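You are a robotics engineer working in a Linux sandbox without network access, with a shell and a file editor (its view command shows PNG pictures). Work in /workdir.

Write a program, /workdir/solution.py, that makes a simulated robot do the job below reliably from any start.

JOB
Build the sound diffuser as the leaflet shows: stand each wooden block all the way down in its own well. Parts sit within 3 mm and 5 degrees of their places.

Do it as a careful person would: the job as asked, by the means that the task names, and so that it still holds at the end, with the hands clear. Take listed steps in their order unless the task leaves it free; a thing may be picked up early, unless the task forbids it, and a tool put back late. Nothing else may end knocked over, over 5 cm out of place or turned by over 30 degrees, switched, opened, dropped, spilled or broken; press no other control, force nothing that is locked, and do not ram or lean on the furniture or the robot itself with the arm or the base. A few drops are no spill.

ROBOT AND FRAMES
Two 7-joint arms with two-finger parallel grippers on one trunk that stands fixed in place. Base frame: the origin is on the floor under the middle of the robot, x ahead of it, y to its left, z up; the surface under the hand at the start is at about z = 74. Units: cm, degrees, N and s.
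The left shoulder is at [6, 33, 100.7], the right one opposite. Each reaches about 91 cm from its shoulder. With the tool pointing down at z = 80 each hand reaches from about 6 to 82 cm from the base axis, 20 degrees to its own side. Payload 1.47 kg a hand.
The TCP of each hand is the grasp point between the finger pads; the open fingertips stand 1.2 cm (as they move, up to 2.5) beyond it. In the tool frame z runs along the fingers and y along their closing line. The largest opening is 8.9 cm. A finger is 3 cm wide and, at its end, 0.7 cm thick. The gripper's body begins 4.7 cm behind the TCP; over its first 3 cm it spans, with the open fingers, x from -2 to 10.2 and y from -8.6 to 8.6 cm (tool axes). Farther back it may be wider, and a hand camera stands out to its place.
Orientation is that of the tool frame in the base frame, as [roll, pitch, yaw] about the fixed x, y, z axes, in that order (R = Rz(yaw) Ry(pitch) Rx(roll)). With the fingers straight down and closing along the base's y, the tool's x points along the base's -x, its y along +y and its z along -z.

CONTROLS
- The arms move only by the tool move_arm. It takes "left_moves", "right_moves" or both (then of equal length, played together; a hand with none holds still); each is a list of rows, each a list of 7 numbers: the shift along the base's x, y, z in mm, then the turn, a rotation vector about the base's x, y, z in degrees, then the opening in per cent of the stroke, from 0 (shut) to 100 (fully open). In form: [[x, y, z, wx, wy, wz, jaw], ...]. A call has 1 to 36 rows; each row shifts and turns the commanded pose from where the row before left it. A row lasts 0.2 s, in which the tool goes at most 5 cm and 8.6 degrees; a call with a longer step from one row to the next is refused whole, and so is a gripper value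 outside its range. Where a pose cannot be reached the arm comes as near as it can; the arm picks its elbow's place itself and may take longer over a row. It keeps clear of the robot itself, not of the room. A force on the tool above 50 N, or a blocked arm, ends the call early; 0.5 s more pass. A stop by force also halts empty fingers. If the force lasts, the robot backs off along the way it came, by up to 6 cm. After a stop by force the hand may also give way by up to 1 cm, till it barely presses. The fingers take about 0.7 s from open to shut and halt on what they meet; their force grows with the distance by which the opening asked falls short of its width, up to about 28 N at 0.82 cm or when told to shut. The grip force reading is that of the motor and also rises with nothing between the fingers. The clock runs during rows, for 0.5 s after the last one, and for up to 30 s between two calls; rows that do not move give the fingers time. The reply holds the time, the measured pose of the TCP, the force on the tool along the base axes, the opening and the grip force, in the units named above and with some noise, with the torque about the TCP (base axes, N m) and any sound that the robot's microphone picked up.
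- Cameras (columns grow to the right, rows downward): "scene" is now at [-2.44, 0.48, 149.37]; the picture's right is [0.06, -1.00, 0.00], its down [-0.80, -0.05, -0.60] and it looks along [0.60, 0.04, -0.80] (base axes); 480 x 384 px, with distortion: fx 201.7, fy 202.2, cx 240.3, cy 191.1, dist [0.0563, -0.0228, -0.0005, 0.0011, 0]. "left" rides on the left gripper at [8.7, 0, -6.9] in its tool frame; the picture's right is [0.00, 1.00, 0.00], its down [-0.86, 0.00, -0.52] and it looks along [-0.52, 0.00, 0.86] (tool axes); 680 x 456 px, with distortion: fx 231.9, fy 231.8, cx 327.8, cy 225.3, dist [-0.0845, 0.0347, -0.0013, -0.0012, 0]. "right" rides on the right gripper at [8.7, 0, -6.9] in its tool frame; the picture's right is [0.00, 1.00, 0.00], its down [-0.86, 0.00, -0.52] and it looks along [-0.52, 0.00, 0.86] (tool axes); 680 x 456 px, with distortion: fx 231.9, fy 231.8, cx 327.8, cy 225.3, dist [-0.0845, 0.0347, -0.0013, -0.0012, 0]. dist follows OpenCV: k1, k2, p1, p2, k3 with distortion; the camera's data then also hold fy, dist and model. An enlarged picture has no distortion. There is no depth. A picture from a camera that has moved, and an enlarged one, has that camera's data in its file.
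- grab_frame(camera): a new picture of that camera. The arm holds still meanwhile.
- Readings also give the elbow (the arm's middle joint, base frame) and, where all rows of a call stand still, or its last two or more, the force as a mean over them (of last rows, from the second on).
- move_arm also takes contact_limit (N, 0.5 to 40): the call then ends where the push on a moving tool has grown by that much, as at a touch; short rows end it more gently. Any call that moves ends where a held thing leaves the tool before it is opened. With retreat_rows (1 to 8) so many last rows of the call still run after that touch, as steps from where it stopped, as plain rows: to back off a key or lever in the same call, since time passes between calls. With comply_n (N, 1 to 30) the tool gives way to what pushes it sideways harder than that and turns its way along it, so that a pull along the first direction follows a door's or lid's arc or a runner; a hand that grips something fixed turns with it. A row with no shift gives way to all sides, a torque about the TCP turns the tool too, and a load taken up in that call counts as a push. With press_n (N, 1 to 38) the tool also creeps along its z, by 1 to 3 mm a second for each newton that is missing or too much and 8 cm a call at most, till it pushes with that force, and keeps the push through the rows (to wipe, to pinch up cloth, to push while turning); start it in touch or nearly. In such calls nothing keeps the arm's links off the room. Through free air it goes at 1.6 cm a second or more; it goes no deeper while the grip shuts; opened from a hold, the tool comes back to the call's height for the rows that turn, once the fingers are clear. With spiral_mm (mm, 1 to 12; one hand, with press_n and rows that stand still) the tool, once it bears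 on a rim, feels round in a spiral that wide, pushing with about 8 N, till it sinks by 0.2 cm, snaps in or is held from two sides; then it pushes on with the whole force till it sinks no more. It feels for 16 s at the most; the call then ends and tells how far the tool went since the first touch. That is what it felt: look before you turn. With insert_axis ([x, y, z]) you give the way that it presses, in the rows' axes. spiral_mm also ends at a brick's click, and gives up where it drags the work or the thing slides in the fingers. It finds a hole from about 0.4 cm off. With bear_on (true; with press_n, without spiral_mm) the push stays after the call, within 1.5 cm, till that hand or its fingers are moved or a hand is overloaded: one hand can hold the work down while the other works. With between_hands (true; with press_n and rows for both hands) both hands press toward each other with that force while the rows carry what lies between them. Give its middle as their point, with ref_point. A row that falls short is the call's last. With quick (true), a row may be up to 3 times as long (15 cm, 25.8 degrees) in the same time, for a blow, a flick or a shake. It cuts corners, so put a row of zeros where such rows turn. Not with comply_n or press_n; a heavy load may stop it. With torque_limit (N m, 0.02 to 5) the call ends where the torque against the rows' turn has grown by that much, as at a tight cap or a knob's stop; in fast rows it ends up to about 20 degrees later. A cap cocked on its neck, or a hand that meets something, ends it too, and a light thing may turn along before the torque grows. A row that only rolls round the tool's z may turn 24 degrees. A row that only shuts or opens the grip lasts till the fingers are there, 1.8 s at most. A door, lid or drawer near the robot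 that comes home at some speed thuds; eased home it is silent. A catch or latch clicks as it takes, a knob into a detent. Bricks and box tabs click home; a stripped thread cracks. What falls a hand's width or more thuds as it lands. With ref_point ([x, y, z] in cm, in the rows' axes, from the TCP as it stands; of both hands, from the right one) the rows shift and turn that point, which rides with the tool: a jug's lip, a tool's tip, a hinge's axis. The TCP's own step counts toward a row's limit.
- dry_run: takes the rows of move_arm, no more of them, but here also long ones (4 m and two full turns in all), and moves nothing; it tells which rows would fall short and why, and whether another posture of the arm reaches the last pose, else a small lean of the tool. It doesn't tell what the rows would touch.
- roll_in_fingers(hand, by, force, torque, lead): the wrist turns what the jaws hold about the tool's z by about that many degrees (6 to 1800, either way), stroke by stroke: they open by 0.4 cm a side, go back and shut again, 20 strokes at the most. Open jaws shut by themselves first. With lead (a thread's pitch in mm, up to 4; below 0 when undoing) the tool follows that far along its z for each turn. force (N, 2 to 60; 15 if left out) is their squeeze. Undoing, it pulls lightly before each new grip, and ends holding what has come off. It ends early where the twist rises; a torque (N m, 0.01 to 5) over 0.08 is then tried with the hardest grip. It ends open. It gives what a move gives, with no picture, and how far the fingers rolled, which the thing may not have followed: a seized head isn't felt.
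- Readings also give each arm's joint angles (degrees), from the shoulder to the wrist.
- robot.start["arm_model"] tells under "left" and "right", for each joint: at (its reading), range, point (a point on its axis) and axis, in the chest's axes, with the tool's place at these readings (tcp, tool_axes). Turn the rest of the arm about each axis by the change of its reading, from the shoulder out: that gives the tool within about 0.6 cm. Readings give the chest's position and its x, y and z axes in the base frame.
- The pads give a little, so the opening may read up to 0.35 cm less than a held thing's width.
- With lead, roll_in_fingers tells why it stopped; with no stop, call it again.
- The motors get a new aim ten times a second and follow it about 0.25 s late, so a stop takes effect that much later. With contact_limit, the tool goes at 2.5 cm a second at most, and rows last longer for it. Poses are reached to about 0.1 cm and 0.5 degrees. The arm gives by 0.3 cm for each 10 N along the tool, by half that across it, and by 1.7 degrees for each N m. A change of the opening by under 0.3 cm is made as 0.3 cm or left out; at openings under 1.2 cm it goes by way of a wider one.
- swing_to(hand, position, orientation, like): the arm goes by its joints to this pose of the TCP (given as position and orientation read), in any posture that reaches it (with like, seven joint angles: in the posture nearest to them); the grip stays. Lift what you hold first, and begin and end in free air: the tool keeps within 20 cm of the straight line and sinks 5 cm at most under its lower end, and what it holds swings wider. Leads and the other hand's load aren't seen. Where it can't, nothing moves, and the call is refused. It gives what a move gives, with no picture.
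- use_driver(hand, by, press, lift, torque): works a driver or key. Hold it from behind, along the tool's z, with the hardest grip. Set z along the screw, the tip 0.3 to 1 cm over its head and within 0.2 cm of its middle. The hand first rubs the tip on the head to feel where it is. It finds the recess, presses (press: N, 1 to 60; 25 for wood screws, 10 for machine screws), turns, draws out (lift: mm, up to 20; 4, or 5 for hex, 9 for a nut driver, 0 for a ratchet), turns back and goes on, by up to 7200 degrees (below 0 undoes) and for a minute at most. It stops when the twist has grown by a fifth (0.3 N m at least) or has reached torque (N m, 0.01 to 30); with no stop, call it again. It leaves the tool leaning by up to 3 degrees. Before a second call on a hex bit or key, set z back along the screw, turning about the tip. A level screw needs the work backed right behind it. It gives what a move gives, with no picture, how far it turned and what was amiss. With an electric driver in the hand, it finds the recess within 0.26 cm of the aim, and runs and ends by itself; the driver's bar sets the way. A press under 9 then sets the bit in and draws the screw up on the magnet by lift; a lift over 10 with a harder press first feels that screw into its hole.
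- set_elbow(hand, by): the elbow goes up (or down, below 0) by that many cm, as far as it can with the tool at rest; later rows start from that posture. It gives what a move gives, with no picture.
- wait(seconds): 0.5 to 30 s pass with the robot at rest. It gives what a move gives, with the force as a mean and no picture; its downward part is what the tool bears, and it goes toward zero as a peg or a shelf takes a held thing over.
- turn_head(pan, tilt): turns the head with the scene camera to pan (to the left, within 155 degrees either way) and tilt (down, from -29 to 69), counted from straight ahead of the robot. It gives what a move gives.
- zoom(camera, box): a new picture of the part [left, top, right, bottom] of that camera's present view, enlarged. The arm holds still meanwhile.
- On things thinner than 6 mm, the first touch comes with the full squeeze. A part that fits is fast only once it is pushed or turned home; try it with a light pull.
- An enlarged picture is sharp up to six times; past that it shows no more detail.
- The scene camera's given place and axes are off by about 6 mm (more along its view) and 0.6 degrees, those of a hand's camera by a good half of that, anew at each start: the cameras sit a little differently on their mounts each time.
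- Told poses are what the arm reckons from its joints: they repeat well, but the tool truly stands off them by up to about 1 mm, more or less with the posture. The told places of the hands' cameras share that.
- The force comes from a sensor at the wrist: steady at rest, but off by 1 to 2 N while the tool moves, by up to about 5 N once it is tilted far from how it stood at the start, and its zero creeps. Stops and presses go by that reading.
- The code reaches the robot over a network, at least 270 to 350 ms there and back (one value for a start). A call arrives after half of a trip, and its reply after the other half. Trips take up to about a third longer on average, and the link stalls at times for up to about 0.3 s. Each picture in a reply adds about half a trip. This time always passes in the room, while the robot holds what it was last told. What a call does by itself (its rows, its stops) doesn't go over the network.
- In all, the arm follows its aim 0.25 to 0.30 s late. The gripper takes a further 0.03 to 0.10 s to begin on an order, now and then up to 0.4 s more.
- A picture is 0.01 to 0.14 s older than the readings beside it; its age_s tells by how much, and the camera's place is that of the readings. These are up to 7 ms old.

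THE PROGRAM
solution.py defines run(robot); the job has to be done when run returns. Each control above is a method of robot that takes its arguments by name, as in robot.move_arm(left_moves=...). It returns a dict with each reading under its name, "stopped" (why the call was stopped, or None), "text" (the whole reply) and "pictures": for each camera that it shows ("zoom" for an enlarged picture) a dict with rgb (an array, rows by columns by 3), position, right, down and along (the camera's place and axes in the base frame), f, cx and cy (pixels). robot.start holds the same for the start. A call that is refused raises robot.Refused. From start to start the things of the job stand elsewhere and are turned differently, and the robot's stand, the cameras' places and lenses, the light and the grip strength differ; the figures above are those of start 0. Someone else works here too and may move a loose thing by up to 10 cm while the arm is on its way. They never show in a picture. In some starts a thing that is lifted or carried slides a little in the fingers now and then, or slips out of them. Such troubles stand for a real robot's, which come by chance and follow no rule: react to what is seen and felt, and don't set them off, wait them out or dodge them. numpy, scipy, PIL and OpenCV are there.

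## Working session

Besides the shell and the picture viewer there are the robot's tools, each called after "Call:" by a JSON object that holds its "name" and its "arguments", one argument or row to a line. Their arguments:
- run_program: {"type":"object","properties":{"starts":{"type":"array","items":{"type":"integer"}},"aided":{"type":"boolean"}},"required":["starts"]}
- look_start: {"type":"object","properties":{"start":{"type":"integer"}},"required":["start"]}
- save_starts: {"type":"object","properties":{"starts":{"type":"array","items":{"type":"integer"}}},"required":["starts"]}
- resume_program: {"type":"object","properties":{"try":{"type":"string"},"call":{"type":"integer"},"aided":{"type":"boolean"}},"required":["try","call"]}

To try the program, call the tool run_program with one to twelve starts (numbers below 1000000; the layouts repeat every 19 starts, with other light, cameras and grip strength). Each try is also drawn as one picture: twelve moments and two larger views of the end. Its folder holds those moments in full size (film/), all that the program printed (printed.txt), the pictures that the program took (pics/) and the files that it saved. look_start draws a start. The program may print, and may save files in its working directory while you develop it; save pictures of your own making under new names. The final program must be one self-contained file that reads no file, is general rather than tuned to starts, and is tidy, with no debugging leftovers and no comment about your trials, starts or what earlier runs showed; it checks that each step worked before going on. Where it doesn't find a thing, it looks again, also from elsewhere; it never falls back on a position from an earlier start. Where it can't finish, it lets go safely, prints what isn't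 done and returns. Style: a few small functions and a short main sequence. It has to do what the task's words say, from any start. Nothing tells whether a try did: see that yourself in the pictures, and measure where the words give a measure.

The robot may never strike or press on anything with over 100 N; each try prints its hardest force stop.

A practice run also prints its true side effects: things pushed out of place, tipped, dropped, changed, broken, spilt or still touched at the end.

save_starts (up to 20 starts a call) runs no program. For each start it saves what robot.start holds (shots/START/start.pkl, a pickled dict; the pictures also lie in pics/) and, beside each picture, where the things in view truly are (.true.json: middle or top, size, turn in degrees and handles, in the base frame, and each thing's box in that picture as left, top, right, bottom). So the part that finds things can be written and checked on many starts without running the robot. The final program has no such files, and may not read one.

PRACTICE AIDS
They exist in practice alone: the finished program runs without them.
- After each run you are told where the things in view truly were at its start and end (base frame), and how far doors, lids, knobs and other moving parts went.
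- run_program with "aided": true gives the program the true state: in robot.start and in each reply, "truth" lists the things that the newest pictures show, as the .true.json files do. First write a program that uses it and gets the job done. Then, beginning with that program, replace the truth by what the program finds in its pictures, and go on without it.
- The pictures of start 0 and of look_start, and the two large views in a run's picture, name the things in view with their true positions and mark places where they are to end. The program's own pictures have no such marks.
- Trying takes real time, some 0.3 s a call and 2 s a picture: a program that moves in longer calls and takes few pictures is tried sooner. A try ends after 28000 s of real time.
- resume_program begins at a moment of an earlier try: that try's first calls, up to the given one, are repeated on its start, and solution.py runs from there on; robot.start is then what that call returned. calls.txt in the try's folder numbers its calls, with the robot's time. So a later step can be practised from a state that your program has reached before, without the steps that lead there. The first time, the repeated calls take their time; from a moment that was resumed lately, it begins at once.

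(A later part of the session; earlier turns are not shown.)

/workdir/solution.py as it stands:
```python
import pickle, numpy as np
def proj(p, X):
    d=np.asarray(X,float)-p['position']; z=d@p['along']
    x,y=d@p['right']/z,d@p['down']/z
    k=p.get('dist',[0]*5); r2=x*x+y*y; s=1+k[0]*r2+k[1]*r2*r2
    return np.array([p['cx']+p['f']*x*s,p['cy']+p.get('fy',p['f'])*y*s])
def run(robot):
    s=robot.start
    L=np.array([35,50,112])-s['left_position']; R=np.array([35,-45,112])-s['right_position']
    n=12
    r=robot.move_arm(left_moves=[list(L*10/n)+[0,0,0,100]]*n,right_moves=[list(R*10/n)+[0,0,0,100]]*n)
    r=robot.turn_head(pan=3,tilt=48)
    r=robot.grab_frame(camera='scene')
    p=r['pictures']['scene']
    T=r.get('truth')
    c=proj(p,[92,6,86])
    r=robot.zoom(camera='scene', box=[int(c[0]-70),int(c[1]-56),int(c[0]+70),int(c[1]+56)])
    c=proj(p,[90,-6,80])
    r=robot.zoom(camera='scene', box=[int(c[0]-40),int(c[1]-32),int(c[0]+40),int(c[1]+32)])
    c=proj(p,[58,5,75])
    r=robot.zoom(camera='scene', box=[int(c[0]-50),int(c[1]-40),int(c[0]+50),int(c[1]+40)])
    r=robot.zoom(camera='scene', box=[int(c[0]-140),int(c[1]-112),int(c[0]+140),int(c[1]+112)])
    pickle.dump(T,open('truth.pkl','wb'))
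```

Call:
{"name": "run_program", "arguments": {
  "starts": [0,1,2,19],
  "aided": true
}}

```text
start 0: the program ran to its end; ended at 8 s after 7 calls; force stops 0; side effects: none; picture: runs/004_start0/film.png
truly, at the start (base frame, cm): white diffuser block middle [68.4, -15.2, 75.5], turned -91.0 degrees; white diffuser block middle [67.9, 42.1, 75.5], turned -99.0 degrees; white diffuser block middle [46.2, 34.1, 75.5], turned 143.0 degrees; white diffuser block middle [60.6, 51.3, 75.5], turned -55.0 degrees; white diffuser block middle [48.8, -23.8, 75.5], turned 114.0 degrees; orange diffuser block middle [42.1, -14.2, 76.7], turned -119.0 degrees; orange diffuser block middle [58.3, -33.5, 76.7], turned 31.0 degrees; orange diffuser block middle [67.6, -27.4, 76.7], turned -126.0 degrees; orange diffuser block middle [32.2, 33.9, 76.7], turned 177.0 degrees; orange diffuser block middle [52.8, 37.2, 76.7], turned -18.0 degrees; teal diffuser block middle [75.7, 29.7, 78.0], turned -164.0 degrees; teal diffuser block middle [37.8, -24.9, 78.0], turned 14.0 degrees; teal diffuser block middle [44.3, -7.6, 78.0], turned 142.0 degrees; teal diffuser block middle [43.7, 15.5, 78.0], turned 29.0 degrees; brown diffuser block middle [71.7, 18.4, 79.2], turned 68.0 degrees; brown diffuser block middle [59.4, 43.2, 79.2], turned -72.0 degrees
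truly, at the end (base frame, cm): white diffuser block middle [68.4, -15.2, 75.5], turned -91.0 degrees; white diffuser block middle [67.9, 42.1, 75.5], turned -99.0 degrees; white diffuser block middle [46.2, 34.1, 75.5], turned 143.0 degrees; white diffuser block middle [60.6, 51.3, 75.5], turned -55.0 degrees; white diffuser block middle [48.8, -23.8, 75.5], turned 114.0 degrees; orange diffuser block middle [42.1, -14.2, 76.7], turned -119.0 degrees; orange diffuser block middle [58.3, -33.5, 76.7], turned 31.0 degrees; orange diffuser block middle [67.6, -27.4, 76.7], turned -126.0 degrees; orange diffuser block middle [32.2, 33.9, 76.7], turned 177.0 degrees; orange diffuser block middle [52.8, 37.2, 76.7], turned -18.0 degrees; teal diffuser block middle [75.7, 29.7, 78.0], turned -164.0 degrees; teal diffuser block middle [37.8, -24.9, 78.0], turned 14.0 degrees; teal diffuser block middle [44.3, -7.6, 78.0], turned 142.0 degrees; teal diffuser block middle [43.7, 15.5, 78.0], turned 29.0 degrees; brown diffuser block middle [71.7, 18.4, 79.2], turned 68.0 degrees; brown diffuser block middle [59.4, 43.2, 79.2], turned -72.0 degrees

start 1: the program ran to its end; ended at 7 s after 7 calls; force stops 0; side effects: none; picture: runs/004_start1/film.png
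truly, at the start (base frame, cm): white diffuser block middle [78.2, -21.1, 75.5], turned -58.0 degrees; white diffuser block middle [73.0, 14.9, 75.5], turned -128.0 degrees; white diffuser block middle [40.1, 34.8, 75.5], turned 165.0 degrees; white diffuser block middle [64.9, 46.8, 75.5], turned 60.0 degrees; white diffuser block middle [62.6, -6.6, 75.5], turned -173.0 degrees; orange diffuser block middle [45.6, -19.9, 76.7], turned -28.0 degrees; orange diffuser block middle [52.8, -23.1, 76.7], turned 71.0 degrees; orange diffuser block middle [73.7, -14.0, 76.7], turned -103.0 degrees; orange diffuser block middle [68.2, 25.8, 76.7], turned -56.0 degrees; orange diffuser block middle [75.2, 25.0, 76.7], turned 96.0 degrees; teal diffuser block middle [53.8, 42.8, 78.0], turned -59.0 degrees; teal diffuser block middle [65.6, -21.3, 78.0], turned -40.0 degrees; teal diffuser block middle [35.0, -19.2, 78.0], turned 126.0 degrees; teal diffuser block middle [42.6, 14.8, 78.0], turned -2.0 degrees; brown diffuser block middle [46.6, -0.5, 79.2], turned -95.0 degrees; brown diffuser block middle [47.0, 24.4, 79.2], turned 54.0 degrees
truly, at the end (base frame, cm): white diffuser block middle [78.2, -21.1, 75.5], turned -58.0 degrees; white diffuser block middle [73.0, 14.9, 75.5], turned -128.0 degrees; white diffuser block middle [40.1, 34.8, 75.5], turned 165.0 degrees; white diffuser block middle [64.9, 46.8, 75.5], turned 60.0 degrees; white diffuser block middle [62.6, -6.6, 75.5], turned -173.0 degrees; orange diffuser block middle [45.6, -19.9, 76.7], turned -28.0 degrees; orange diffuser block middle [52.8, -23.1, 76.7], turned 71.0 degrees; orange diffuser block middle [73.7, -14.0, 76.7], turned -103.0 degrees; orange diffuser block middle [68.2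, 25.8, 76.7], turned -56.0 degrees; orange diffuser block middle [75.2, 25.0, 76.7], turned 96.0 degrees; teal diffuser block middle [53.8, 42.8, 78.0], turned -59.0 degrees; teal diffuser block middle [65.6, -21.3, 78.0], turned -40.0 degrees; teal diffuser block middle [35.0, -19.2, 78.0], turned 126.0 degrees; teal diffuser block middle [42.6, 14.8, 78.0], turned -2.0 degrees; brown diffuser block middle [46.6, -0.5, 79.2], turned -95.0 degrees; brown diffuser block middle [47.0, 24.4, 79.2], turned 54.0 degrees

start 2: the program ran to its end; ended at 7 s after 7 calls; force stops 0; side effects: none; picture: runs/004_start2/film.png
truly, at the start (base frame, cm): white diffuser block middle [41.4, -26.7, 75.5], turned 173.0 degrees; white diffuser block middle [67.2, 31.7, 75.5], turned 177.0 degrees; white diffuser block middle [50.5, 1.7, 75.5], turned -176.0 degrees; white diffuser block middle [79.6, 19.1, 75.5], turned 100.0 degrees; white diffuser block middle [62.6, -27.5, 75.5], turned -16.0 degrees; orange diffuser block middle [68.5, -36.5, 76.7], turned -119.0 degrees; orange diffuser block middle [52.9, -20.6, 76.7], turned 27.0 degrees; orange diffuser block middle [69.9, -18.2, 76.7], turned -174.0 degrees; orange diffuser block middle [62.2, 46.9, 76.7], turned 94.0 degrees; orange diffuser block middle [78.3, 6.3, 76.7], turned 45.0 degrees; teal diffuser block middle [57.3, 29.5, 78.0], turned -32.0 degrees; teal diffuser block middle [72.8, -28.5, 78.0], turned -119.0 degrees; teal diffuser block middle [85.0, -34.1, 78.0], turned -146.0 degrees; teal diffuser block middle [48.1, 9.7, 78.0], turned 133.0 degrees; brown diffuser block middle [78.0, -21.4, 79.2], turned -97.0 degrees; brown diffuser block middle [69.2, 20.4, 79.2],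 turned -122.0 degrees
truly, at the end (base frame, cm): white diffuser block middle [41.4, -26.7, 75.5], turned 173.0 degrees; white diffuser block middle [67.2, 31.7, 75.5], turned 177.0 degrees; white diffuser block middle [50.5, 1.7, 75.5], turned -176.0 degrees; white diffuser block middle [79.6, 19.1, 75.5], turned 100.0 degrees; white diffuser block middle [62.6, -27.5, 75.5], turned -16.0 degrees; orange diffuser block middle [68.5, -36.5, 76.7], turned -119.0 degrees; orange diffuser block middle [52.9, -20.6, 76.7], turned 27.0 degrees; orange diffuser block middle [69.9, -18.2, 76.7], turned -174.0 degrees; orange diffuser block middle [62.2, 46.9, 76.7], turned 94.0 degrees; orange diffuser block middle [78.3, 6.3, 76.7], turned 45.0 degrees; teal diffuser block middle [57.3, 29.5, 78.0], turned -32.0 degrees; teal diffuser block middle [72.8, -28.5, 78.0], turned -119.0 degrees; teal diffuser block middle [85.0, -34.1, 78.0], turned -146.0 degrees; teal diffuser block middle [48.1, 9.7, 78.0], turned 133.0 degrees; brown diffuser block middle [78.0, -21.4, 79.2], turned -97.0 degrees; brown diffuser block middle [69.2, 20.4, 79.2], turned -122.0 degrees

start 19: the program ran to its end; ended at 7 s after 7 calls; force stops 0; side effects: none; picture: runs/004_start19/film.png
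truly, at the start (base frame, cm): white diffuser block middle [68.4, -15.2, 75.5], turned -91.0 degrees; white diffuser block middle [67.8, 42.2, 75.5], turned -99.0 degrees; white diffuser block middle [46.2, 34.2, 75.5], turned 143.0 degrees; white diffuser block middle [60.5, 51.3, 75.5], turned -55.0 degrees; white diffuser block middle [48.8, -23.8, 75.5], turned 114.0 degrees; orange diffuser block middle [42.2, -14.2, 76.7], turned -119.0 degrees; orange diffuser block middle [58.3, -33.5, 76.7], turned 31.0 degrees; orange diffuser block middle [67.6, -27.3, 76.7], turned -126.0 degrees; orange diffuser block middle [32.2, 33.9, 76.7], turned 177.0 degrees; orange diffuser block middle [52.8, 37.3, 76.7], turned -18.0 degrees; teal diffuser block middle [75.7, 29.7, 78.0], turned -164.0 degrees; teal diffuser block middle [37.8, -24.9, 78.0], turned 14.0 degrees; teal diffuser block middle [44.3, -7.6, 78.0], turned 142.0 degrees; teal diffuser block middle [43.7, 15.6, 78.0], turned 29.0 degrees; brown diffuser block middle [71.7, 18.5, 79.2], turned 68.0 degrees; brown diffuser block middle [59.4, 43.2, 79.2], turned -72.0 degrees
truly, at the end (base frame, cm): white diffuser block middle [68.4, -15.2, 75.5], turned -91.0 degrees; white diffuser block middle [67.8, 42.2, 75.5], turned -99.0 degrees; white diffuser block middle [46.2, 34.2, 75.5], turned 143.0 degrees; white diffuser block middle [60.5, 51.3, 75.5], turned -55.0 degrees; white diffuser block middle [48.8, -23.8, 75.5], turned 114.0 degrees; orange diffuser block middle [42.2, -14.2, 76.7], turned -119.0 degrees; orange diffuser block middle [58.3, -33.5, 76.7], turned 31.0 degrees; orange diffuser block middle [67.6, -27.3, 76.7], turned -126.0 degrees; orange diffuser block middle [32.2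, 33.9, 76.7], turned 177.0 degrees; orange diffuser block middle [52.8, 37.3, 76.7], turned -18.0 degrees; teal diffuser block middle [75.7, 29.7, 78.0], turned -164.0 degrees; teal diffuser block middle [37.8, -24.9, 78.0], turned 14.0 degrees; teal diffuser block middle [44.3, -7.6, 78.0], turned 142.0 degrees; teal diffuser block middle [43.7, 15.6, 78.0], turned 29.0 degrees; brown diffuser block middle [71.7, 18.5, 79.2], turned 68.0 degrees; brown diffuser block middle [59.4, 43.2, 79.2], turned -72.0 degrees
```

```bash
cd /workdir; cat > mont.py <<'EOF'
import sys,glob
from PIL import Image
def mont(fs,out,cols=3,scale=1.0):
    ims=[Image.open(f).convert('RGB') if isinstance(f,str) else Image.fromarray(f) for f in fs]
    if scale!=1: ims=[im.resize((int(im.width*scale),int(im.height*scale)),Image.LANCZOS) for im in ims]
    w=max(i.width for i in ims); h=max(i.height for i in ims)
    W=Image.new('RGB',(w*min(cols,len(ims)),h*((len(ims)+cols-1)//cols)))
    for j,im in enumerate(ims): W.paste(im,((j%cols)*w,(j//cols)*h))
    W.save(out)
if __name__=='__main__':
    mont(sys.argv[4:],sys.argv[1],int(sys.argv[2]),float(sys.argv[3]))
EOF
python3 mont.py pics/z.png 3 1 $(for s in 0 1 2 19; do ls runs/004_start$s/pics/00[457]_zoom.png; done); python3 -c "
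import pickle
T=pickle.load(open('runs/004_start2/truth.pkl','rb'));print(len(T)); print([t['name'] for t in T])
"; python3 - <<'EOF'
import json,glob
import numpy as np
P=[]
for i in range(19):
    S={}
    for f in glob.glob(f'/workdir/shots/{i}/pics/*.true.json'):
        for t in json.load(open(f))['things']: S[(t['name'],tuple(t['centre']))]=t
    from collections import Counter
    c=np.array([k[1] for k in S]); 
    D=np.linalg.norm(c[:,None,:2]-c[None,:,:2],axis=2)+np.eye(len(c))*99
    print(i,dict(Counter(k[0].split()[0] for k in S)),c.min(0),c.max(0),D.min().round(1), sorted({tuple(t['size']) for t in S.values()}), {t['tilt'] for t in S.values()})
EOF
```

```text
16
['white diffuser block', 'white diffuser block', 'white diffuser block', 'white diffuser block', 'white diffuser block', 'orange diffuser block', 'orange diffuser block', 'orange diffuser block', 'orange diffuser block', 'orange diffuser block', 'teal diffuser block', 'teal diffuser block', 'teal diffuser block', 'teal diffuser block', 'brown diffuser block', 'brown diffuser block']
0 {'white': 5, 'orange': 5, 'teal': 4, 'brown': 2} [ 32.2 -33.5  75.5] [75.7 51.3 79.2] 7.0 [(3.6, 3.6, 3.0), (3.6, 3.6, 5.5), (3.6, 3.6, 8.0), (3.6, 3.6, 10.5)] {0}
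1 {'white': 5, 'orange': 5, 'teal': 4, 'brown': 2} [ 35.  -23.1  75.5] [78.2 46.8 79.2] 7.0 [(3.6, 3.6, 3.0), (3.6, 3.6, 5.5), (3.6, 3.6, 8.0), (3.6, 3.6, 10.5)] {0}
2 {'white': 5, 'orange': 5, 'teal': 4, 'brown': 2} [ 41.4 -36.5  75.5] [85.  46.9 79.2] 8.4 [(3.6, 3.6, 3.0), (3.6, 3.6, 5.5), (3.6, 3.6, 8.0), (3.6, 3.6, 10.5)] {0}
3 {'white': 5, 'orange': 5, 'teal': 4, 'brown': 2} [ 33.6 -43.   75.5] [76.7 38.4 79.2] 7.6 [(3.6, 3.6, 3.0), (3.6, 3.6, 5.5), (3.6, 3.6, 8.0), (3.6, 3.6, 10.5)] {0}
4 {'white': 5, 'orange': 5, 'teal': 4, 'brown': 2} [ 31.1 -29.8  75.5] [80.3 50.9 79.2] 9.0 [(3.6, 3.6, 3.0), (3.6, 3.6, 5.5), (3.6, 3.6, 8.0), (3.6, 3.6, 10.5)] {0}
5 {'white': 5, 'orange': 5, 'teal': 4, 'brown': 2} [ 38.8 -50.   75.5] [77.2 31.4 79.2] 6.4 [(3.6, 3.6, 3.0), (3.6, 3.6, 5.5), (3.6, 3.6, 8.0), (3.6, 3.6, 10.5)] {0}
6 {'white': 5, 'orange': 5, 'teal': 4, 'brown': 2} [ 45.7 -25.   75.5] [85.2 52.9 79.2] 8.2 [(3.6, 3.6, 3.0), (3.6, 3.6, 5.5), (3.6, 3.6, 8.0), (3.6, 3.6, 10.5)] {0}
7 {'white': 5, 'orange': 5, 'teal': 4, 'brown': 2} [ 40.6 -37.8  75.5] [80.  34.7 79.2] 7.7 [(3.6, 3.6, 3.0), (3.6, 3.6, 5.5), (3.6, 3.6, 8.0), (3.6, 3.6, 10.5)] {0}
8 {'white': 5, 'orange': 5, 'teal': 4, 'brown': 2} [ 38.5 -31.6  75.5] [75.8 57.9 79.2] 7.4 [(3.6, 3.6, 3.0), (3.6, 3.6, 5.5), (3.6, 3.6, 8.0), (3.6, 3.6, 10.5)] {0}
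9 {'white': 5, 'orange': 5, 'teal': 4, 'brown': 2} [ 39.4 -40.1  75.5] [81.3 46.4 79.2] 6.5 [(3.6, 3.6, 3.0), (3.6, 3.6, 5.5), (3.6, 3.6, 8.0), (3.6, 3.6, 10.5)] {0}
10 {'white': 5, 'orange': 5, 'teal': 4, 'brown': 2} [ 37.7 -38.8  75.5] [74.8 44.1 79.2] 6.5 [(3.6, 3.6, 3.0), (3.6, 3.6, 5.5), (3.6, 3.6, 8.0), (3.6, 3.6, 10.5)] {0}
11 {'white': 5, 'orange': 5, 'teal': 4, 'brown': 2} [ 45.2 -41.3  75.5] [81.  32.5 79.2] 7.5 [(3.6, 3.6, 3.0), (3.6, 3.6, 5.5), (3.6, 3.6, 8.0), (3.6, 3.6, 10.5)] {0}
12 {'white': 5, 'orange': 5, 'teal': 4, 'brown': 2} [ 33.7 -23.3  75.5] [76.7 51.3 79.2] 7.1 [(3.6, 3.6, 3.0), (3.6, 3.6, 5.5), (3.6, 3.6, 8.0), (3.6, 3.6, 10.5)] {0}
13 {'white': 5, 'orange': 5, 'teal': 4, 'brown': 2} [ 38.1 -35.7  75.5] [80.9 42.6 79.2] 6.4 [(3.6, 3.6, 3.0), (3.6, 3.6, 5.5), (3.6, 3.6, 8.0), (3.6, 3.6, 10.5)] {0}
14 {'white': 5, 'orange': 5, 'teal': 4, 'brown': 2} [ 34.7 -31.4  75.5] [74.9 57.4 79.2] 6.4 [(3.6, 3.6, 3.0), (3.6, 3.6, 5.5), (3.6, 3.6, 8.0), (3.6, 3.6, 10.5)] {0}
15 {'white': 5, 'orange': 5, 'teal': 4, 'brown': 2} [ 34.4 -21.9  75.5] [75.8 55.4 79.2] 7.2 [(3.6, 3.6, 3.0), (3.6, 3.6, 5.5), (3.6, 3.6, 8.0), (3.6, 3.6, 10.5)] {0}
16 {'white': 5, 'orange': 5, 'teal': 4, 'brown': 2} [ 39.6 -24.3  75.5] [76.7 47.  79.2] 7.7 [(3.6, 3.6, 3.0), (3.6, 3.6, 5.5), (3.6, 3.6, 8.0), (3.6, 3.6, 10.5)] {0}
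17 {'white': 5, 'orange': 5, 'teal': 4, 'brown': 2} [ 39.8 -40.   75.5] [75.5 50.  79.2] 8.0 [(3.6, 3.6, 3.0), (3.6, 3.6, 5.5), (3.6, 3.6, 8.0), (3.6, 3.6, 10.5)] {0}
18 {'white': 5, 'orange': 5, 'teal': 4, 'brown': 2} [ 40.  -41.4  75.5] [75.8 25.2 79.2] 7.1 [(3.6, 3.6, 3.0), (3.6, 3.6, 5.5), (3.6, 3.6, 8.0), (3.6, 3.6, 10.5)] {0}
```

View /workdir/pics/z.png

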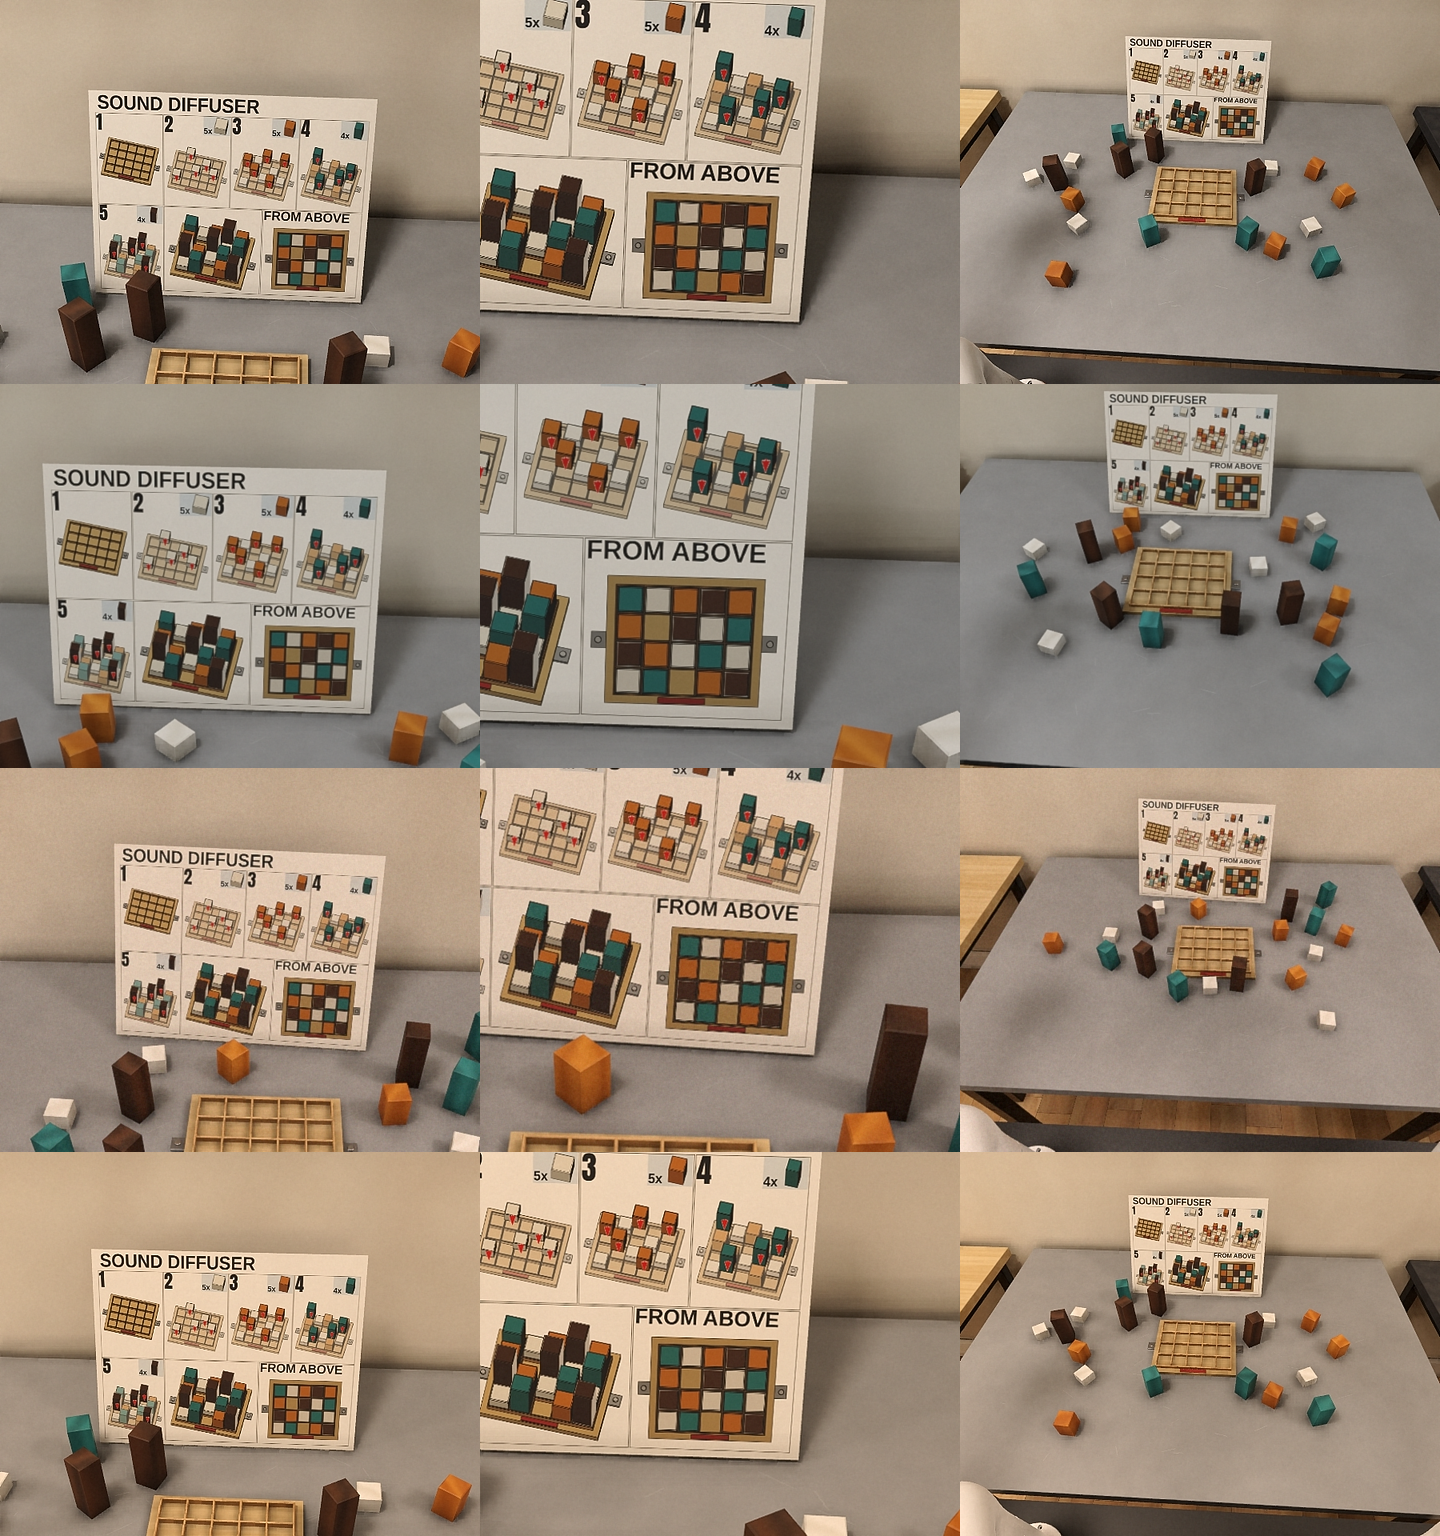

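```bash
cd /workdir; cat > base.py <<'EOF'
import pickle, numpy as np, cv2
from scipy.spatial.transform import Rotation as Rot
def proj(p, X):
    d=np.asarray(X,float)-p['position']; z=d@p['along']
    x,y=d@p['right']/z,d@p['down']/z
    k=p.get('dist',[0]*5); r2=x*x+y*y; s=1+k[0]*r2+k[1]*r2*r2
    return np.stack([p['cx']+p['f']*x*s,p['cy']+p.get('fy',p['f'])*y*s],-1)
def toolR(yaw,pitch=0):
    return Rot.from_euler('z',yaw,degrees=True)*Rot.from_euler('y',-pitch,degrees=True)*Rot.from_euler('xyz',[180,0,180],degrees=True)
class B:
    def __init__(s,robot): s.robot=robot; s.r=robot.start; s.jaw={'left':100,'right':100}; s.log=[]
    def pose(s,h): return np.array(s.r[h+'_position']),Rot.from_euler('xyz',s.r[h+'_orientation'],degrees=True)
    def go(s,h,p,R=None,jaw=None,step=4,**kw):
        p0,R0=s.pose(h); R=R0 if R is None else R
        if jaw is not None: s.jaw[h]=jaw
        d=np.array(p)-p0; w=(R*R0.inv()).as_rotvec(degrees=True)
        n=int(max(np.linalg.norm(d)/step,np.linalg.norm(w)/8,0))+1
        s.r=s.robot.move_arm(**{h+'_moves':[list(d*10/n)+list(w/n)+[s.jaw[h]]]*n+[[0]*6+[s.jaw[h]]]*2},**kw)
        print(h,np.round(p,2),'->',s.r[h+'_position'],s.r[h+'_orientation'],s.r[h+'_joint angles'],s.r[h+'_gripper_width'],s.r[h+'_grasp_force'],s.r[h+'_contact_force'],s.r['stopped'],s.r.get(h+" joints allow a turn about the tool's z of"))
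        return s.r
    def grab(s,c,tag=''):
        p=s.robot.grab_frame(camera=c)['pictures'][c]; s.log.append((tag,c,p,{k:v for k,v in s.r.items() if k!='pictures'})); return p
    def zoom(s,c,box,tag=''):
        p=s.robot.zoom(camera=c,box=[int(b) for b in box])['pictures']['zoom']; s.log.append((tag,c,p,{k:v for k,v in s.r.items() if k!='pictures'})); return p
    def save(s): pickle.dump(s.log,open('log.pkl','wb'))
EOF
cat base.py > solution.py; cat >> solution.py <<'EOF'
def run(robot):
    b=B(robot)
    b.go('right',[35,-45,112])
    def traypic(h):
        p=b.grab(h)
        c=proj(p,[[57+dx,3+dy,75] for dx in(-13,13) for dy in (-15,15)])
        b.zoom(h,[max(c[:,0].min(),0),max(c[:,1].min(),0),min(c[:,0].max(),680),min(c[:,1].max(),456)],'tray')
    b.go('left',[57,3,92],toolR(0)); traypic('left')
    b.go('left',[62,3,92],toolR(0)); traypic('left')
    b.go('left',[57,3,92],toolR(-80)); traypic('left')
    b.go('left',[57,3,92],toolR(-160)); traypic('left')
    b.go('left',[57,3,92],toolR(-250)); traypic('left')
    b.go('left',[57,3,92],toolR(-160))
    b.go('left',[57,3,100],toolR(-80))
    # gripper views
    b.go('left',[35,5,110],toolR(0,-42))
    p=b.grab('scene')
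    for j in (100,56,40):
        b.go('left',[35,5,110],toolR(0,-42),jaw=j)
        c=proj(p,[40,5,115]); b.zoom('scene',[c[0]-50,c[1]-40,c[0]+50,c[1]+40],'grip')
    R=toolR(0,-42)*Rot.from_euler('z',90,degrees=True)
    b.go('left',[35,5,110],R)
    b.zoom('scene',[c[0]-60,c[1]-48,c[0]+60,c[1]+48],'grip')
    b.go('left',[35,5,110],toolR(0,0))
    b.go('left',[25,15,85],toolR(0,0))
    b.go('left',[25,15,78],toolR(0,0))
    b.go('left',[25,15,74],toolR(0,0),contact_limit=3,step=0.2); print(b.r['text'])
    b.go('left',[25,15,90],toolR(0,0))
    print(robot.dry_run(left_moves=[[600,0,0,0,0,0,50]]))
    print(robot.dry_run(left_moves=[[300,0,0,0,0,0,50],[0,0,0,0,0,90,50]]))
    print(robot.dry_run(left_moves=[[300,0,0,0,0,0,50],[0,0,0,0,0,-90,50]]))
    b.save()
EOF
```

```text
(no output)
```

Call:
{"name": "run_program", "arguments": {
  "starts": [0]
}}

```text
start 0: the program crashed; ended at 52 s after 32 calls; force stops 0; side effects: none; picture: runs/005_start0/film.png
truly, at the start (base frame, cm): white diffuser block middle [68.4, -15.2, 75.5], turned -91.0 degrees; white diffuser block middle [67.9, 42.1, 75.5], turned -99.0 degrees; white diffuser block middle [46.2, 34.1, 75.5], turned 143.0 degrees; white diffuser block middle [60.6, 51.3, 75.5], turned -55.0 degrees; white diffuser block middle [48.8, -23.8, 75.5], turned 114.0 degrees; orange diffuser block middle [42.1, -14.2, 76.7], turned -119.0 degrees; orange diffuser block middle [58.3, -33.5, 76.7], turned 31.0 degrees; orange diffuser block middle [67.6, -27.4, 76.7], turned -126.0 degrees; orange diffuser block middle [32.2, 33.9, 76.7], turned 177.0 degrees; orange diffuser block middle [52.8, 37.2, 76.7], turned -18.0 degrees; teal diffuser block middle [75.7, 29.7, 78.0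], turned -164.0 degrees; teal diffuser block middle [37.8, -24.9, 78.0], turned 14.0 degrees; teal diffuser block middle [44.3, -7.6, 78.0], turned 142.0 degrees; teal diffuser block middle [43.7, 15.5, 78.0], turned 29.0 degrees; brown diffuser block middle [71.7, 18.4, 79.2], turned 68.0 degrees; brown diffuser block middle [59.4, 43.2, 79.2], turned -72.0 degrees
truly, at the end (base frame, cm): white diffuser block middle [68.4, -15.2, 75.5], turned -91.0 degrees; white diffuser block middle [67.9, 42.1, 75.5], turned -99.0 degrees; white diffuser block middle [46.2, 34.1, 75.5], turned 143.0 degrees; white diffuser block middle [60.6, 51.3, 75.5], turned -55.0 degrees; white diffuser block middle [48.8, -23.8, 75.5], turned 114.0 degrees; orange diffuser block middle [42.1, -14.2, 76.7], turned -119.0 degrees; orange diffuser block middle [58.3, -33.5, 76.7], turned 31.0 degrees; orange diffuser block middle [67.6, -27.4, 76.7], turned -126.0 degrees; orange diffuser block middle [32.2, 33.9, 76.7], turned 177.0 degrees; orange diffuser block middle [52.8, 37.2, 76.7], turned -18.0 degrees; teal diffuser block middle [75.7, 29.7, 78.0], turned -164.0 degrees; teal diffuser block middle [37.8, -24.9, 78.0], turned 14.0 degrees; teal diffuser block middle [44.3, -7.6, 78.0], turned 142.0 degrees; teal diffuser block middle [43.7, 15.5, 78.0], turned 29.0 degrees; brown diffuser block middle [71.7, 18.4, 79.2], turned 68.0 degrees; brown diffuser block middle [59.4, 43.2, 79.2], turned -72.0 degrees
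left [57  3 92] -> [56.95, 3.01, 91.96] [-180.0, -0.2, 19.9] [-15.9, 90.1, 114.4, 85.2, -92.5, 114.3, 88.5] 8.9 0.0 [-0.1, -0.1, 0.1] None [260.0, -90.0]
left [ 57   3 100] -> [56.97, 2.99, 100.03] [179.8, 0.0, 100.0] [-11.4, 81.4, 118.5, 75.3, -88.6, 119.6, 166.5] 8.9 0.1 [-0.3, -0.2, 0.1] None [340.0, -10.0]
left [ 35   5 110] -> [34.96, 4.95, 110.01] [-179.6, -41.9, 179.6] [80.2, 58.1, -105.2, 72.6, 58.9, 153.6, 175.3] 8.9 0.0 [-0.5, -0.3, 0.2] None [360.0, 0.0]
left [ 35   5 110] -> [35.01, 5.09, 109.98] [179.7, -42.0, -179.8] [80.0, 58.2, -105.1, 72.4, 58.4, 153.7, 175.3] 8.9 0.0 [-0.1, -0.4, 0.1] None [360.0, 0.0]
left [ 35   5 110] -> [35.05, 4.99, 110.0] [179.7, -42.0, -179.8] [79.9, 58.1, -105.0, 72.1, 58.7, 153.7, 175.6] 4.99 0.1 [-0.4, 0.1, 0.1] None [360.0, 0.0]
left [ 35   5 110] -> [35.05, 5.0, 110.0] [-179.6, -42.0, 179.7] [80.0, 58.0, -105.0, 72.5, 58.8, 153.5, 175.4] 3.58 0.1 [-0.2, -0.1, 0.3] None [360.0, 0.0]
left [ 35   5 110] -> [35.03, 4.96, 110.0] [-138.0, 0.1, 90.1] [83.1, 41.3, -86.6, 75.6, 47.4, 140.4, 98.2] 3.58 0.1 [-0.3, -0.4, 0.2] None [290.0, -90.0]
left [ 35   5 110] -> [35.02, 5.01, 109.95] [-179.7, 0.0, -180.0] [109.7, 73.7, -131.8, 103.5, 59.8, 123.9, 170.6] 3.58 0.1 [-0.1, 0.0, 0.1] None [360.0, -10.0]
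left [25 15 85] -> [29.03, 11.0, 95.01] [-179.9, 0.1, 179.9] [103.6, 117.8, -140.6, 136.6, 72.8, 143.9, 151.5] 3.58 0.1 [0.0, -0.3, 0.2] None [0.0, -20.0]
left [25 15 78] -> [29.03, 10.99, 95.05] [-180.0, 0.0, 179.9] [103.6, 117.6, -140.6, 136.4, 72.7, 143.9, 151.5] 3.58 0.1 [-0.1, -0.1, 0.1] None [0.0, -20.0]
Traceback (most recent call last):
  File "solution.py", line 52, in run
    b.go('left',[25,15,74],toolR(0,0),contact_limit=3,step=0.2); print(b.r['text'])
    ~~~~^^^^^^^^^^^^^^^^^^^^^^^^^^^^^^^^^^^^^^^^^^^^^^^^^^^^^^^
  File "solution.py", line 18, in go
    s.r=s.robot.move_arm(**{h+'_moves':[list(d*10/n)+list(w/n)+[s.jaw[h]]]*n+[[0]*6+[s.jaw[h]]]*2},**kw)
        ~~~~~~~~~~~~~~~~^^^^^^^^^^^^^^^^^^^^^^^^^^^^^^^^^^^^^^^^^^^^^^^^^^^^^^^^^^^^^^^^^^^^^^^^^^^^^^^^
Refused: the rows must be a list of 1 to 36 entries
```

```bash
cd /workdir; cat runs/005_start0/printed.txt | head -12; ls runs/005_start0/pics | grep png | tr '\n' ' '; python3 mont.py pics/z.png 3 0.75 runs/005_start0/pics/*zoom.png
```

```text
right [ 35 -45 112] -> [34.99, -44.99, 111.93] [-179.9, 0.1, 179.9] [59.8, -57.2, -41.8, 116.7, -36.4, 108.4, -159.0] 8.9 0.1 [-0.4, 0.0, -0.3] None [360.0, -60.0]
left [57  3 92] -> [57.02, 3.08, 91.91] [180.0, 0.0, -180.0] [39.1, 26.0, -10.7, 90.6, 5.2, 63.9, -152.9] 8.9 0.1 [-0.2, 0.0, 0.0] None [20.0, -350.0]
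left [62  3 92] -> [61.93, 3.02, 92.09] [180.0, 0.0, -180.0] [35.2, 35.4, -10.0, 75.7, 6.2, 69.4, -155.2] 8.9 0.0 [0.0, 0.0, 0.1] None [20.0, -350.0]
left [57  3 92] -> [58.21, 3.16, 92.02] [179.8, 0.1, 117.9] [-15.4, 88.3, 112.8, 82.1, -91.7, 112.7, -175.5] 8.9 0.1 [0.1, 0.1, 0.1] None [0.0, -350.0]
left [57  3 92] -> [58.1, 3.01, 91.98] [179.8, 0.1, 117.9] [-15.4, 88.3, 112.7, 82.2, -91.6, 112.6, -175.3] 8.9 0.0 [0.2, -0.1, 0.1] None [0.0, -350.0]
left [57  3 92] -> [56.97, 2.99, 91.97] [-179.7, 0.0, -69.9] [-16.1, 89.5, 113.7, 85.1, -91.9, 113.7, -1.3] 8.9 0.0 [-0.1, -0.1, 0.1] None [170.0, -170.0]
left [57  3 92] -> [56.95, 3.01, 91.96] [-180.0, -0.2, 19.9] [-15.9, 90.1, 114.4, 85.2, -92.5, 114.3, 88.5] 8.9 0.0 [-0.1, -0.1, 0.1] None [260.0, -90.0]
left [ 57   3 100] -> [56.97, 2.99, 100.03] [179.8, 0.0, 100.0] [-11.4, 81.4, 118.5, 75.3, -88.6, 119.6, 166.5] 8.9 0.1 [-0.3, -0.2, 0.1] None [340.0, -10.0]
left [ 35   5 110] -> [34.96, 4.95, 110.01] [-179.6, -41.9, 179.6] [80.2, 58.1, -105.2, 72.6, 58.9, 153.6, 175.3] 8.9 0.0 [-0.5, -0.3, 0.2] None [360.0, 0.0]
left [ 35   5 110] -> [35.01, 5.09, 109.98] [179.7, -42.0, -179.8] [80.0, 58.2, -105.1, 72.4, 58.4, 153.7, 175.3] 8.9 0.0 [-0.1, -0.4, 0.1] None [360.0, 0.0]
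left [ 35   5 110] -> [35.05, 4.99, 110.0] [179.7, -42.0, -179.8] [79.9, 58.1, -105.0, 72.1, 58.7, 153.7, 175.6] 4.99 0.1 [-0.4, 0.1, 0.1] None [360.0, 0.0]
left [ 35   5 110] -> [35.05, 5.0, 110.0] [-179.6, -42.0, 179.7] [80.0, 58.0, -105.0, 72.5, 58.8, 153.5, 175.4] 3.58 0.1 [-0.2, -0.1, 0.3] None [360.0, 0.0]
000_left.png 000_right.png 000_scene.png 004_left.png 005_zoom.png 007_left.png 008_zoom.png 011_left.png 012_zoom.png 014_left.png 015_zoom.png 018_left.png 019_zoom.png 024_scene.png 026_zoom.png 028_zoom.png 031_zoom.png 033_zoom.png 
```

View /workdir/pics/z.png

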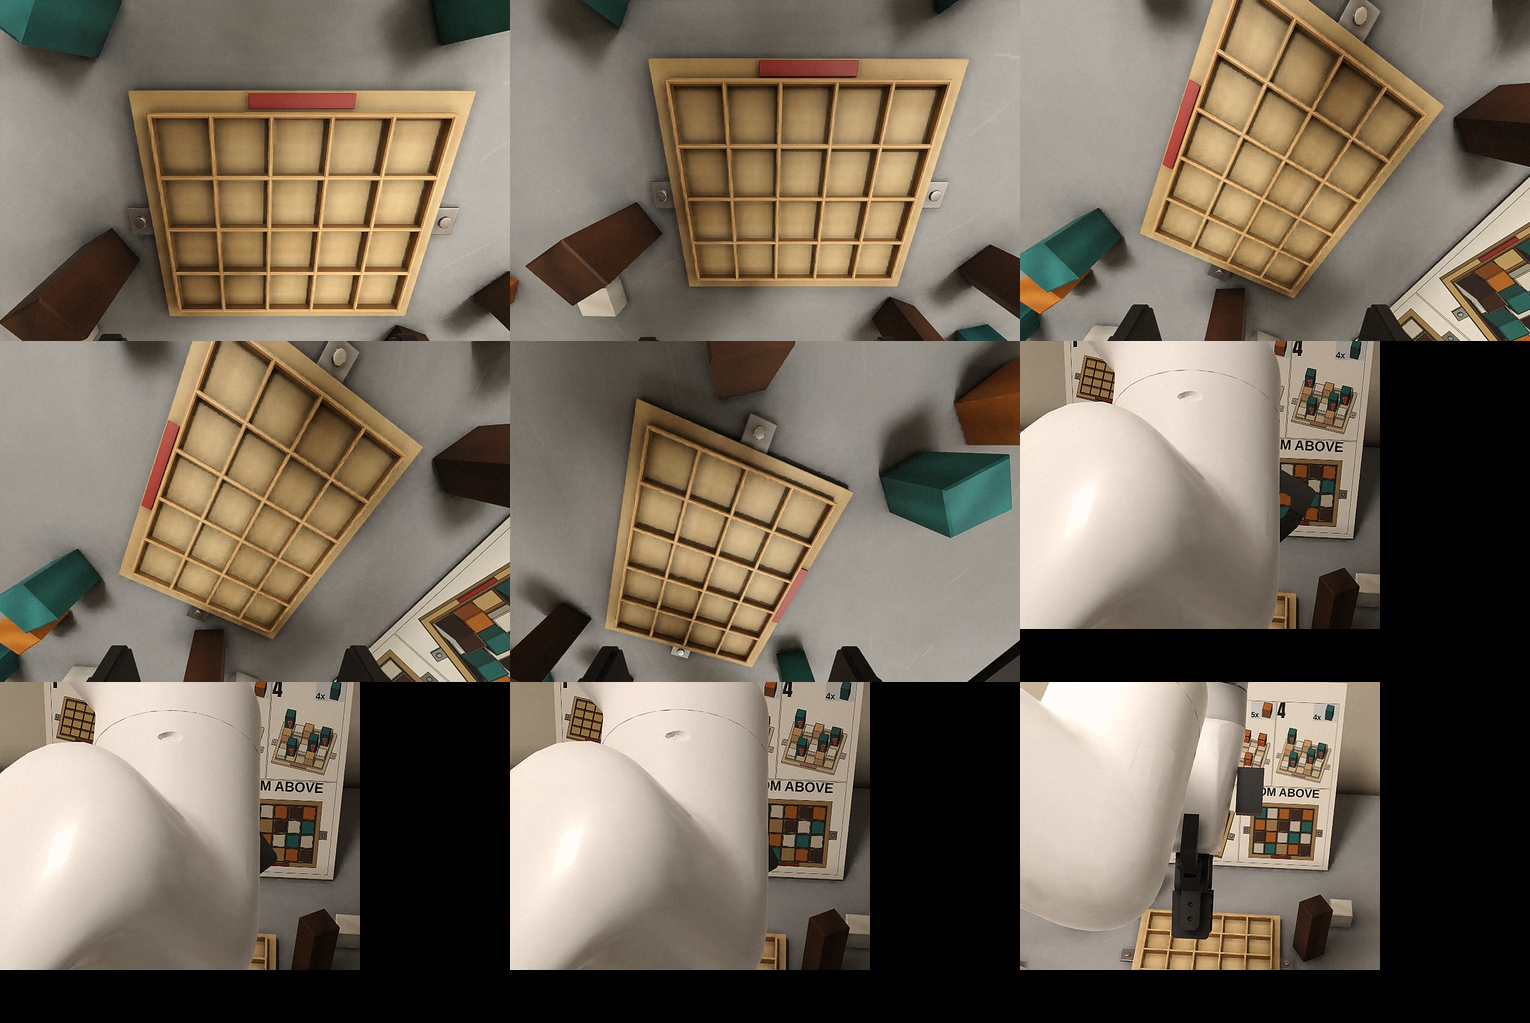

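```bash
cd /workdir; cat >> base.py <<'EOF'
def rod(a,t):
    K=np.array([[0,-a[2],a[1]],[a[2],0,-a[0]],[-a[1],a[0],0]])
    return np.eye(3)+np.sin(t)*K+(1-np.cos(t))*K@K
class Kin:
    def __init__(s,start,h):
        m=start['arm_model'][h]; C=np.array(start['chest axes']).T; o=np.array(start['chest position'])
        s.at=np.radians(m['at']); s.lim=np.radians(m['range']); s.pt=np.array(m['point'])@C.T+o
        s.ax=np.array(m['axis'])@C.T; s.ax/=np.linalg.norm(s.ax,axis=1)[:,None]
        s.tcp=C@np.array(m['tcp'])+o; s.R=C@np.array(m['tool_axes']).T
    def fk(s,q):
        R=np.eye(3); t=np.zeros(3); P=[];A=[]
        for i in range(7):
            P.append(R@s.pt[i]+t); A.append(R@s.ax[i])
            Q=rod(s.ax[i],q[i]-s.at[i]); t=R@(s.pt[i]-Q@s.pt[i])+t; R=R@Q
        return R@s.tcp+t,R@s.R,np.array(P),np.array(A)
    def ik(s,p,R,q0,q3=0.0):
        q=np.array(q0,float)
        for it in range(60):
            pp,RR,P,A=s.fk(q)
            e=np.r_[p-pp,20*Rot.from_matrix(R@RR.T).as_rotvec(),5*(q3-q[2])]
            J=np.vstack([np.cross(A,pp-P).T,20*A.T,5*np.eye(7)[2]])
            if np.abs(e).max()<.01: break
            dq=J.T@np.linalg.solve(J@J.T+np.eye(7)*1.0,e)
            q+=dq/max(1,np.abs(dq).max()/.4)
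        return q,np.abs(e).max()
def swing(b,h,p,R,q3=-10):
    K=Kin(b.robot.start,h)
    q,e=K.ik(np.array(p,float),R.as_matrix(),np.radians([30,10,-10,90,0,80,0]),np.radians(q3))
    q[6]=(q[6]+np.pi)%(2*np.pi)-np.pi
    b.r=b.robot.swing_to(hand=h,position=[float(x) for x in p],orientation=list(R.as_euler('xyz',degrees=True)),like=list(np.degrees(q)))
    print('swing',h,p,np.degrees(q).round(0),round(e,2),'->',b.r[h+'_position'],b.r[h+'_orientation'],b.r[h+'_joint angles'],b.r['t'])
EOF
cat base.py > solution.py; cat >> solution.py <<'EOF'
def run(robot):
    b=B(robot)
    def traypic(h):
        p=b.grab(h)
        c=proj(p,[[58+dx,3+dy,75] for dx in(-12,12) for dy in (-14,14)])
        b.zoom(h,[max(c[:,0].min(),0),max(c[:,1].min(),0),min(c[:,0].max(),680),min(c[:,1].max(),456)],'tray')
    try:
        swing(b,'right',[35,-45,112],toolR(-90))
        for y in (30,120,210,300):
            swing(b,'left',[58,3,95],toolR(y)); traypic('left')
        swing(b,'left',[40,45,110],toolR(180))
        for y in (30,120,210,300):
            swing(b,'right',[58,3,95],toolR(-y)); traypic('right')
        swing(b,'right',[40,-30,112],toolR(-90))
        swing(b,'right',[40,-12,106],toolR(90,59))
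        swing(b,'left',[40,18,108],toolR(90))
        for j in (100,56,40):
            b.go('left',[40,18,108],toolR(90),jaw=j); b.go('left',[40,18,108],toolR(90),jaw=j)
            p=b.grab('right'); c=proj(p,[40,18,114]); b.zoom('right',[c[0]-90,c[1]-60,c[0]+90,c[1]+60],'grip')
        b.go('left',[40,18,108],toolR(180))
        b.zoom('right',[c[0]-90,c[1]-60,c[0]+90,c[1]+60],'grip')
        swing(b,'right',[40,-30,112],toolR(-90))
        b.go('left',[28,15,90],toolR(180))
        b.go('left',[28,15,78],toolR(180))
        b.go('left',[28,15,75],toolR(180),contact_limit=3,step=0.2); print(b.r['text'])
        b.go('left',[28,15,90],toolR(180))
        print(robot.dry_run(left_moves=[[600,0,0,0,0,0,50]]))
        print(robot.dry_run(left_moves=[[300,0,0,0,0,0,50],[0,0,0,0,0,90,50]]))
        print(robot.dry_run(left_moves=[[300,0,0,0,0,0,50],[0,0,0,0,0,-270,50]]))
    finally:
        b.save()
EOF
```

```text
(no output)
```

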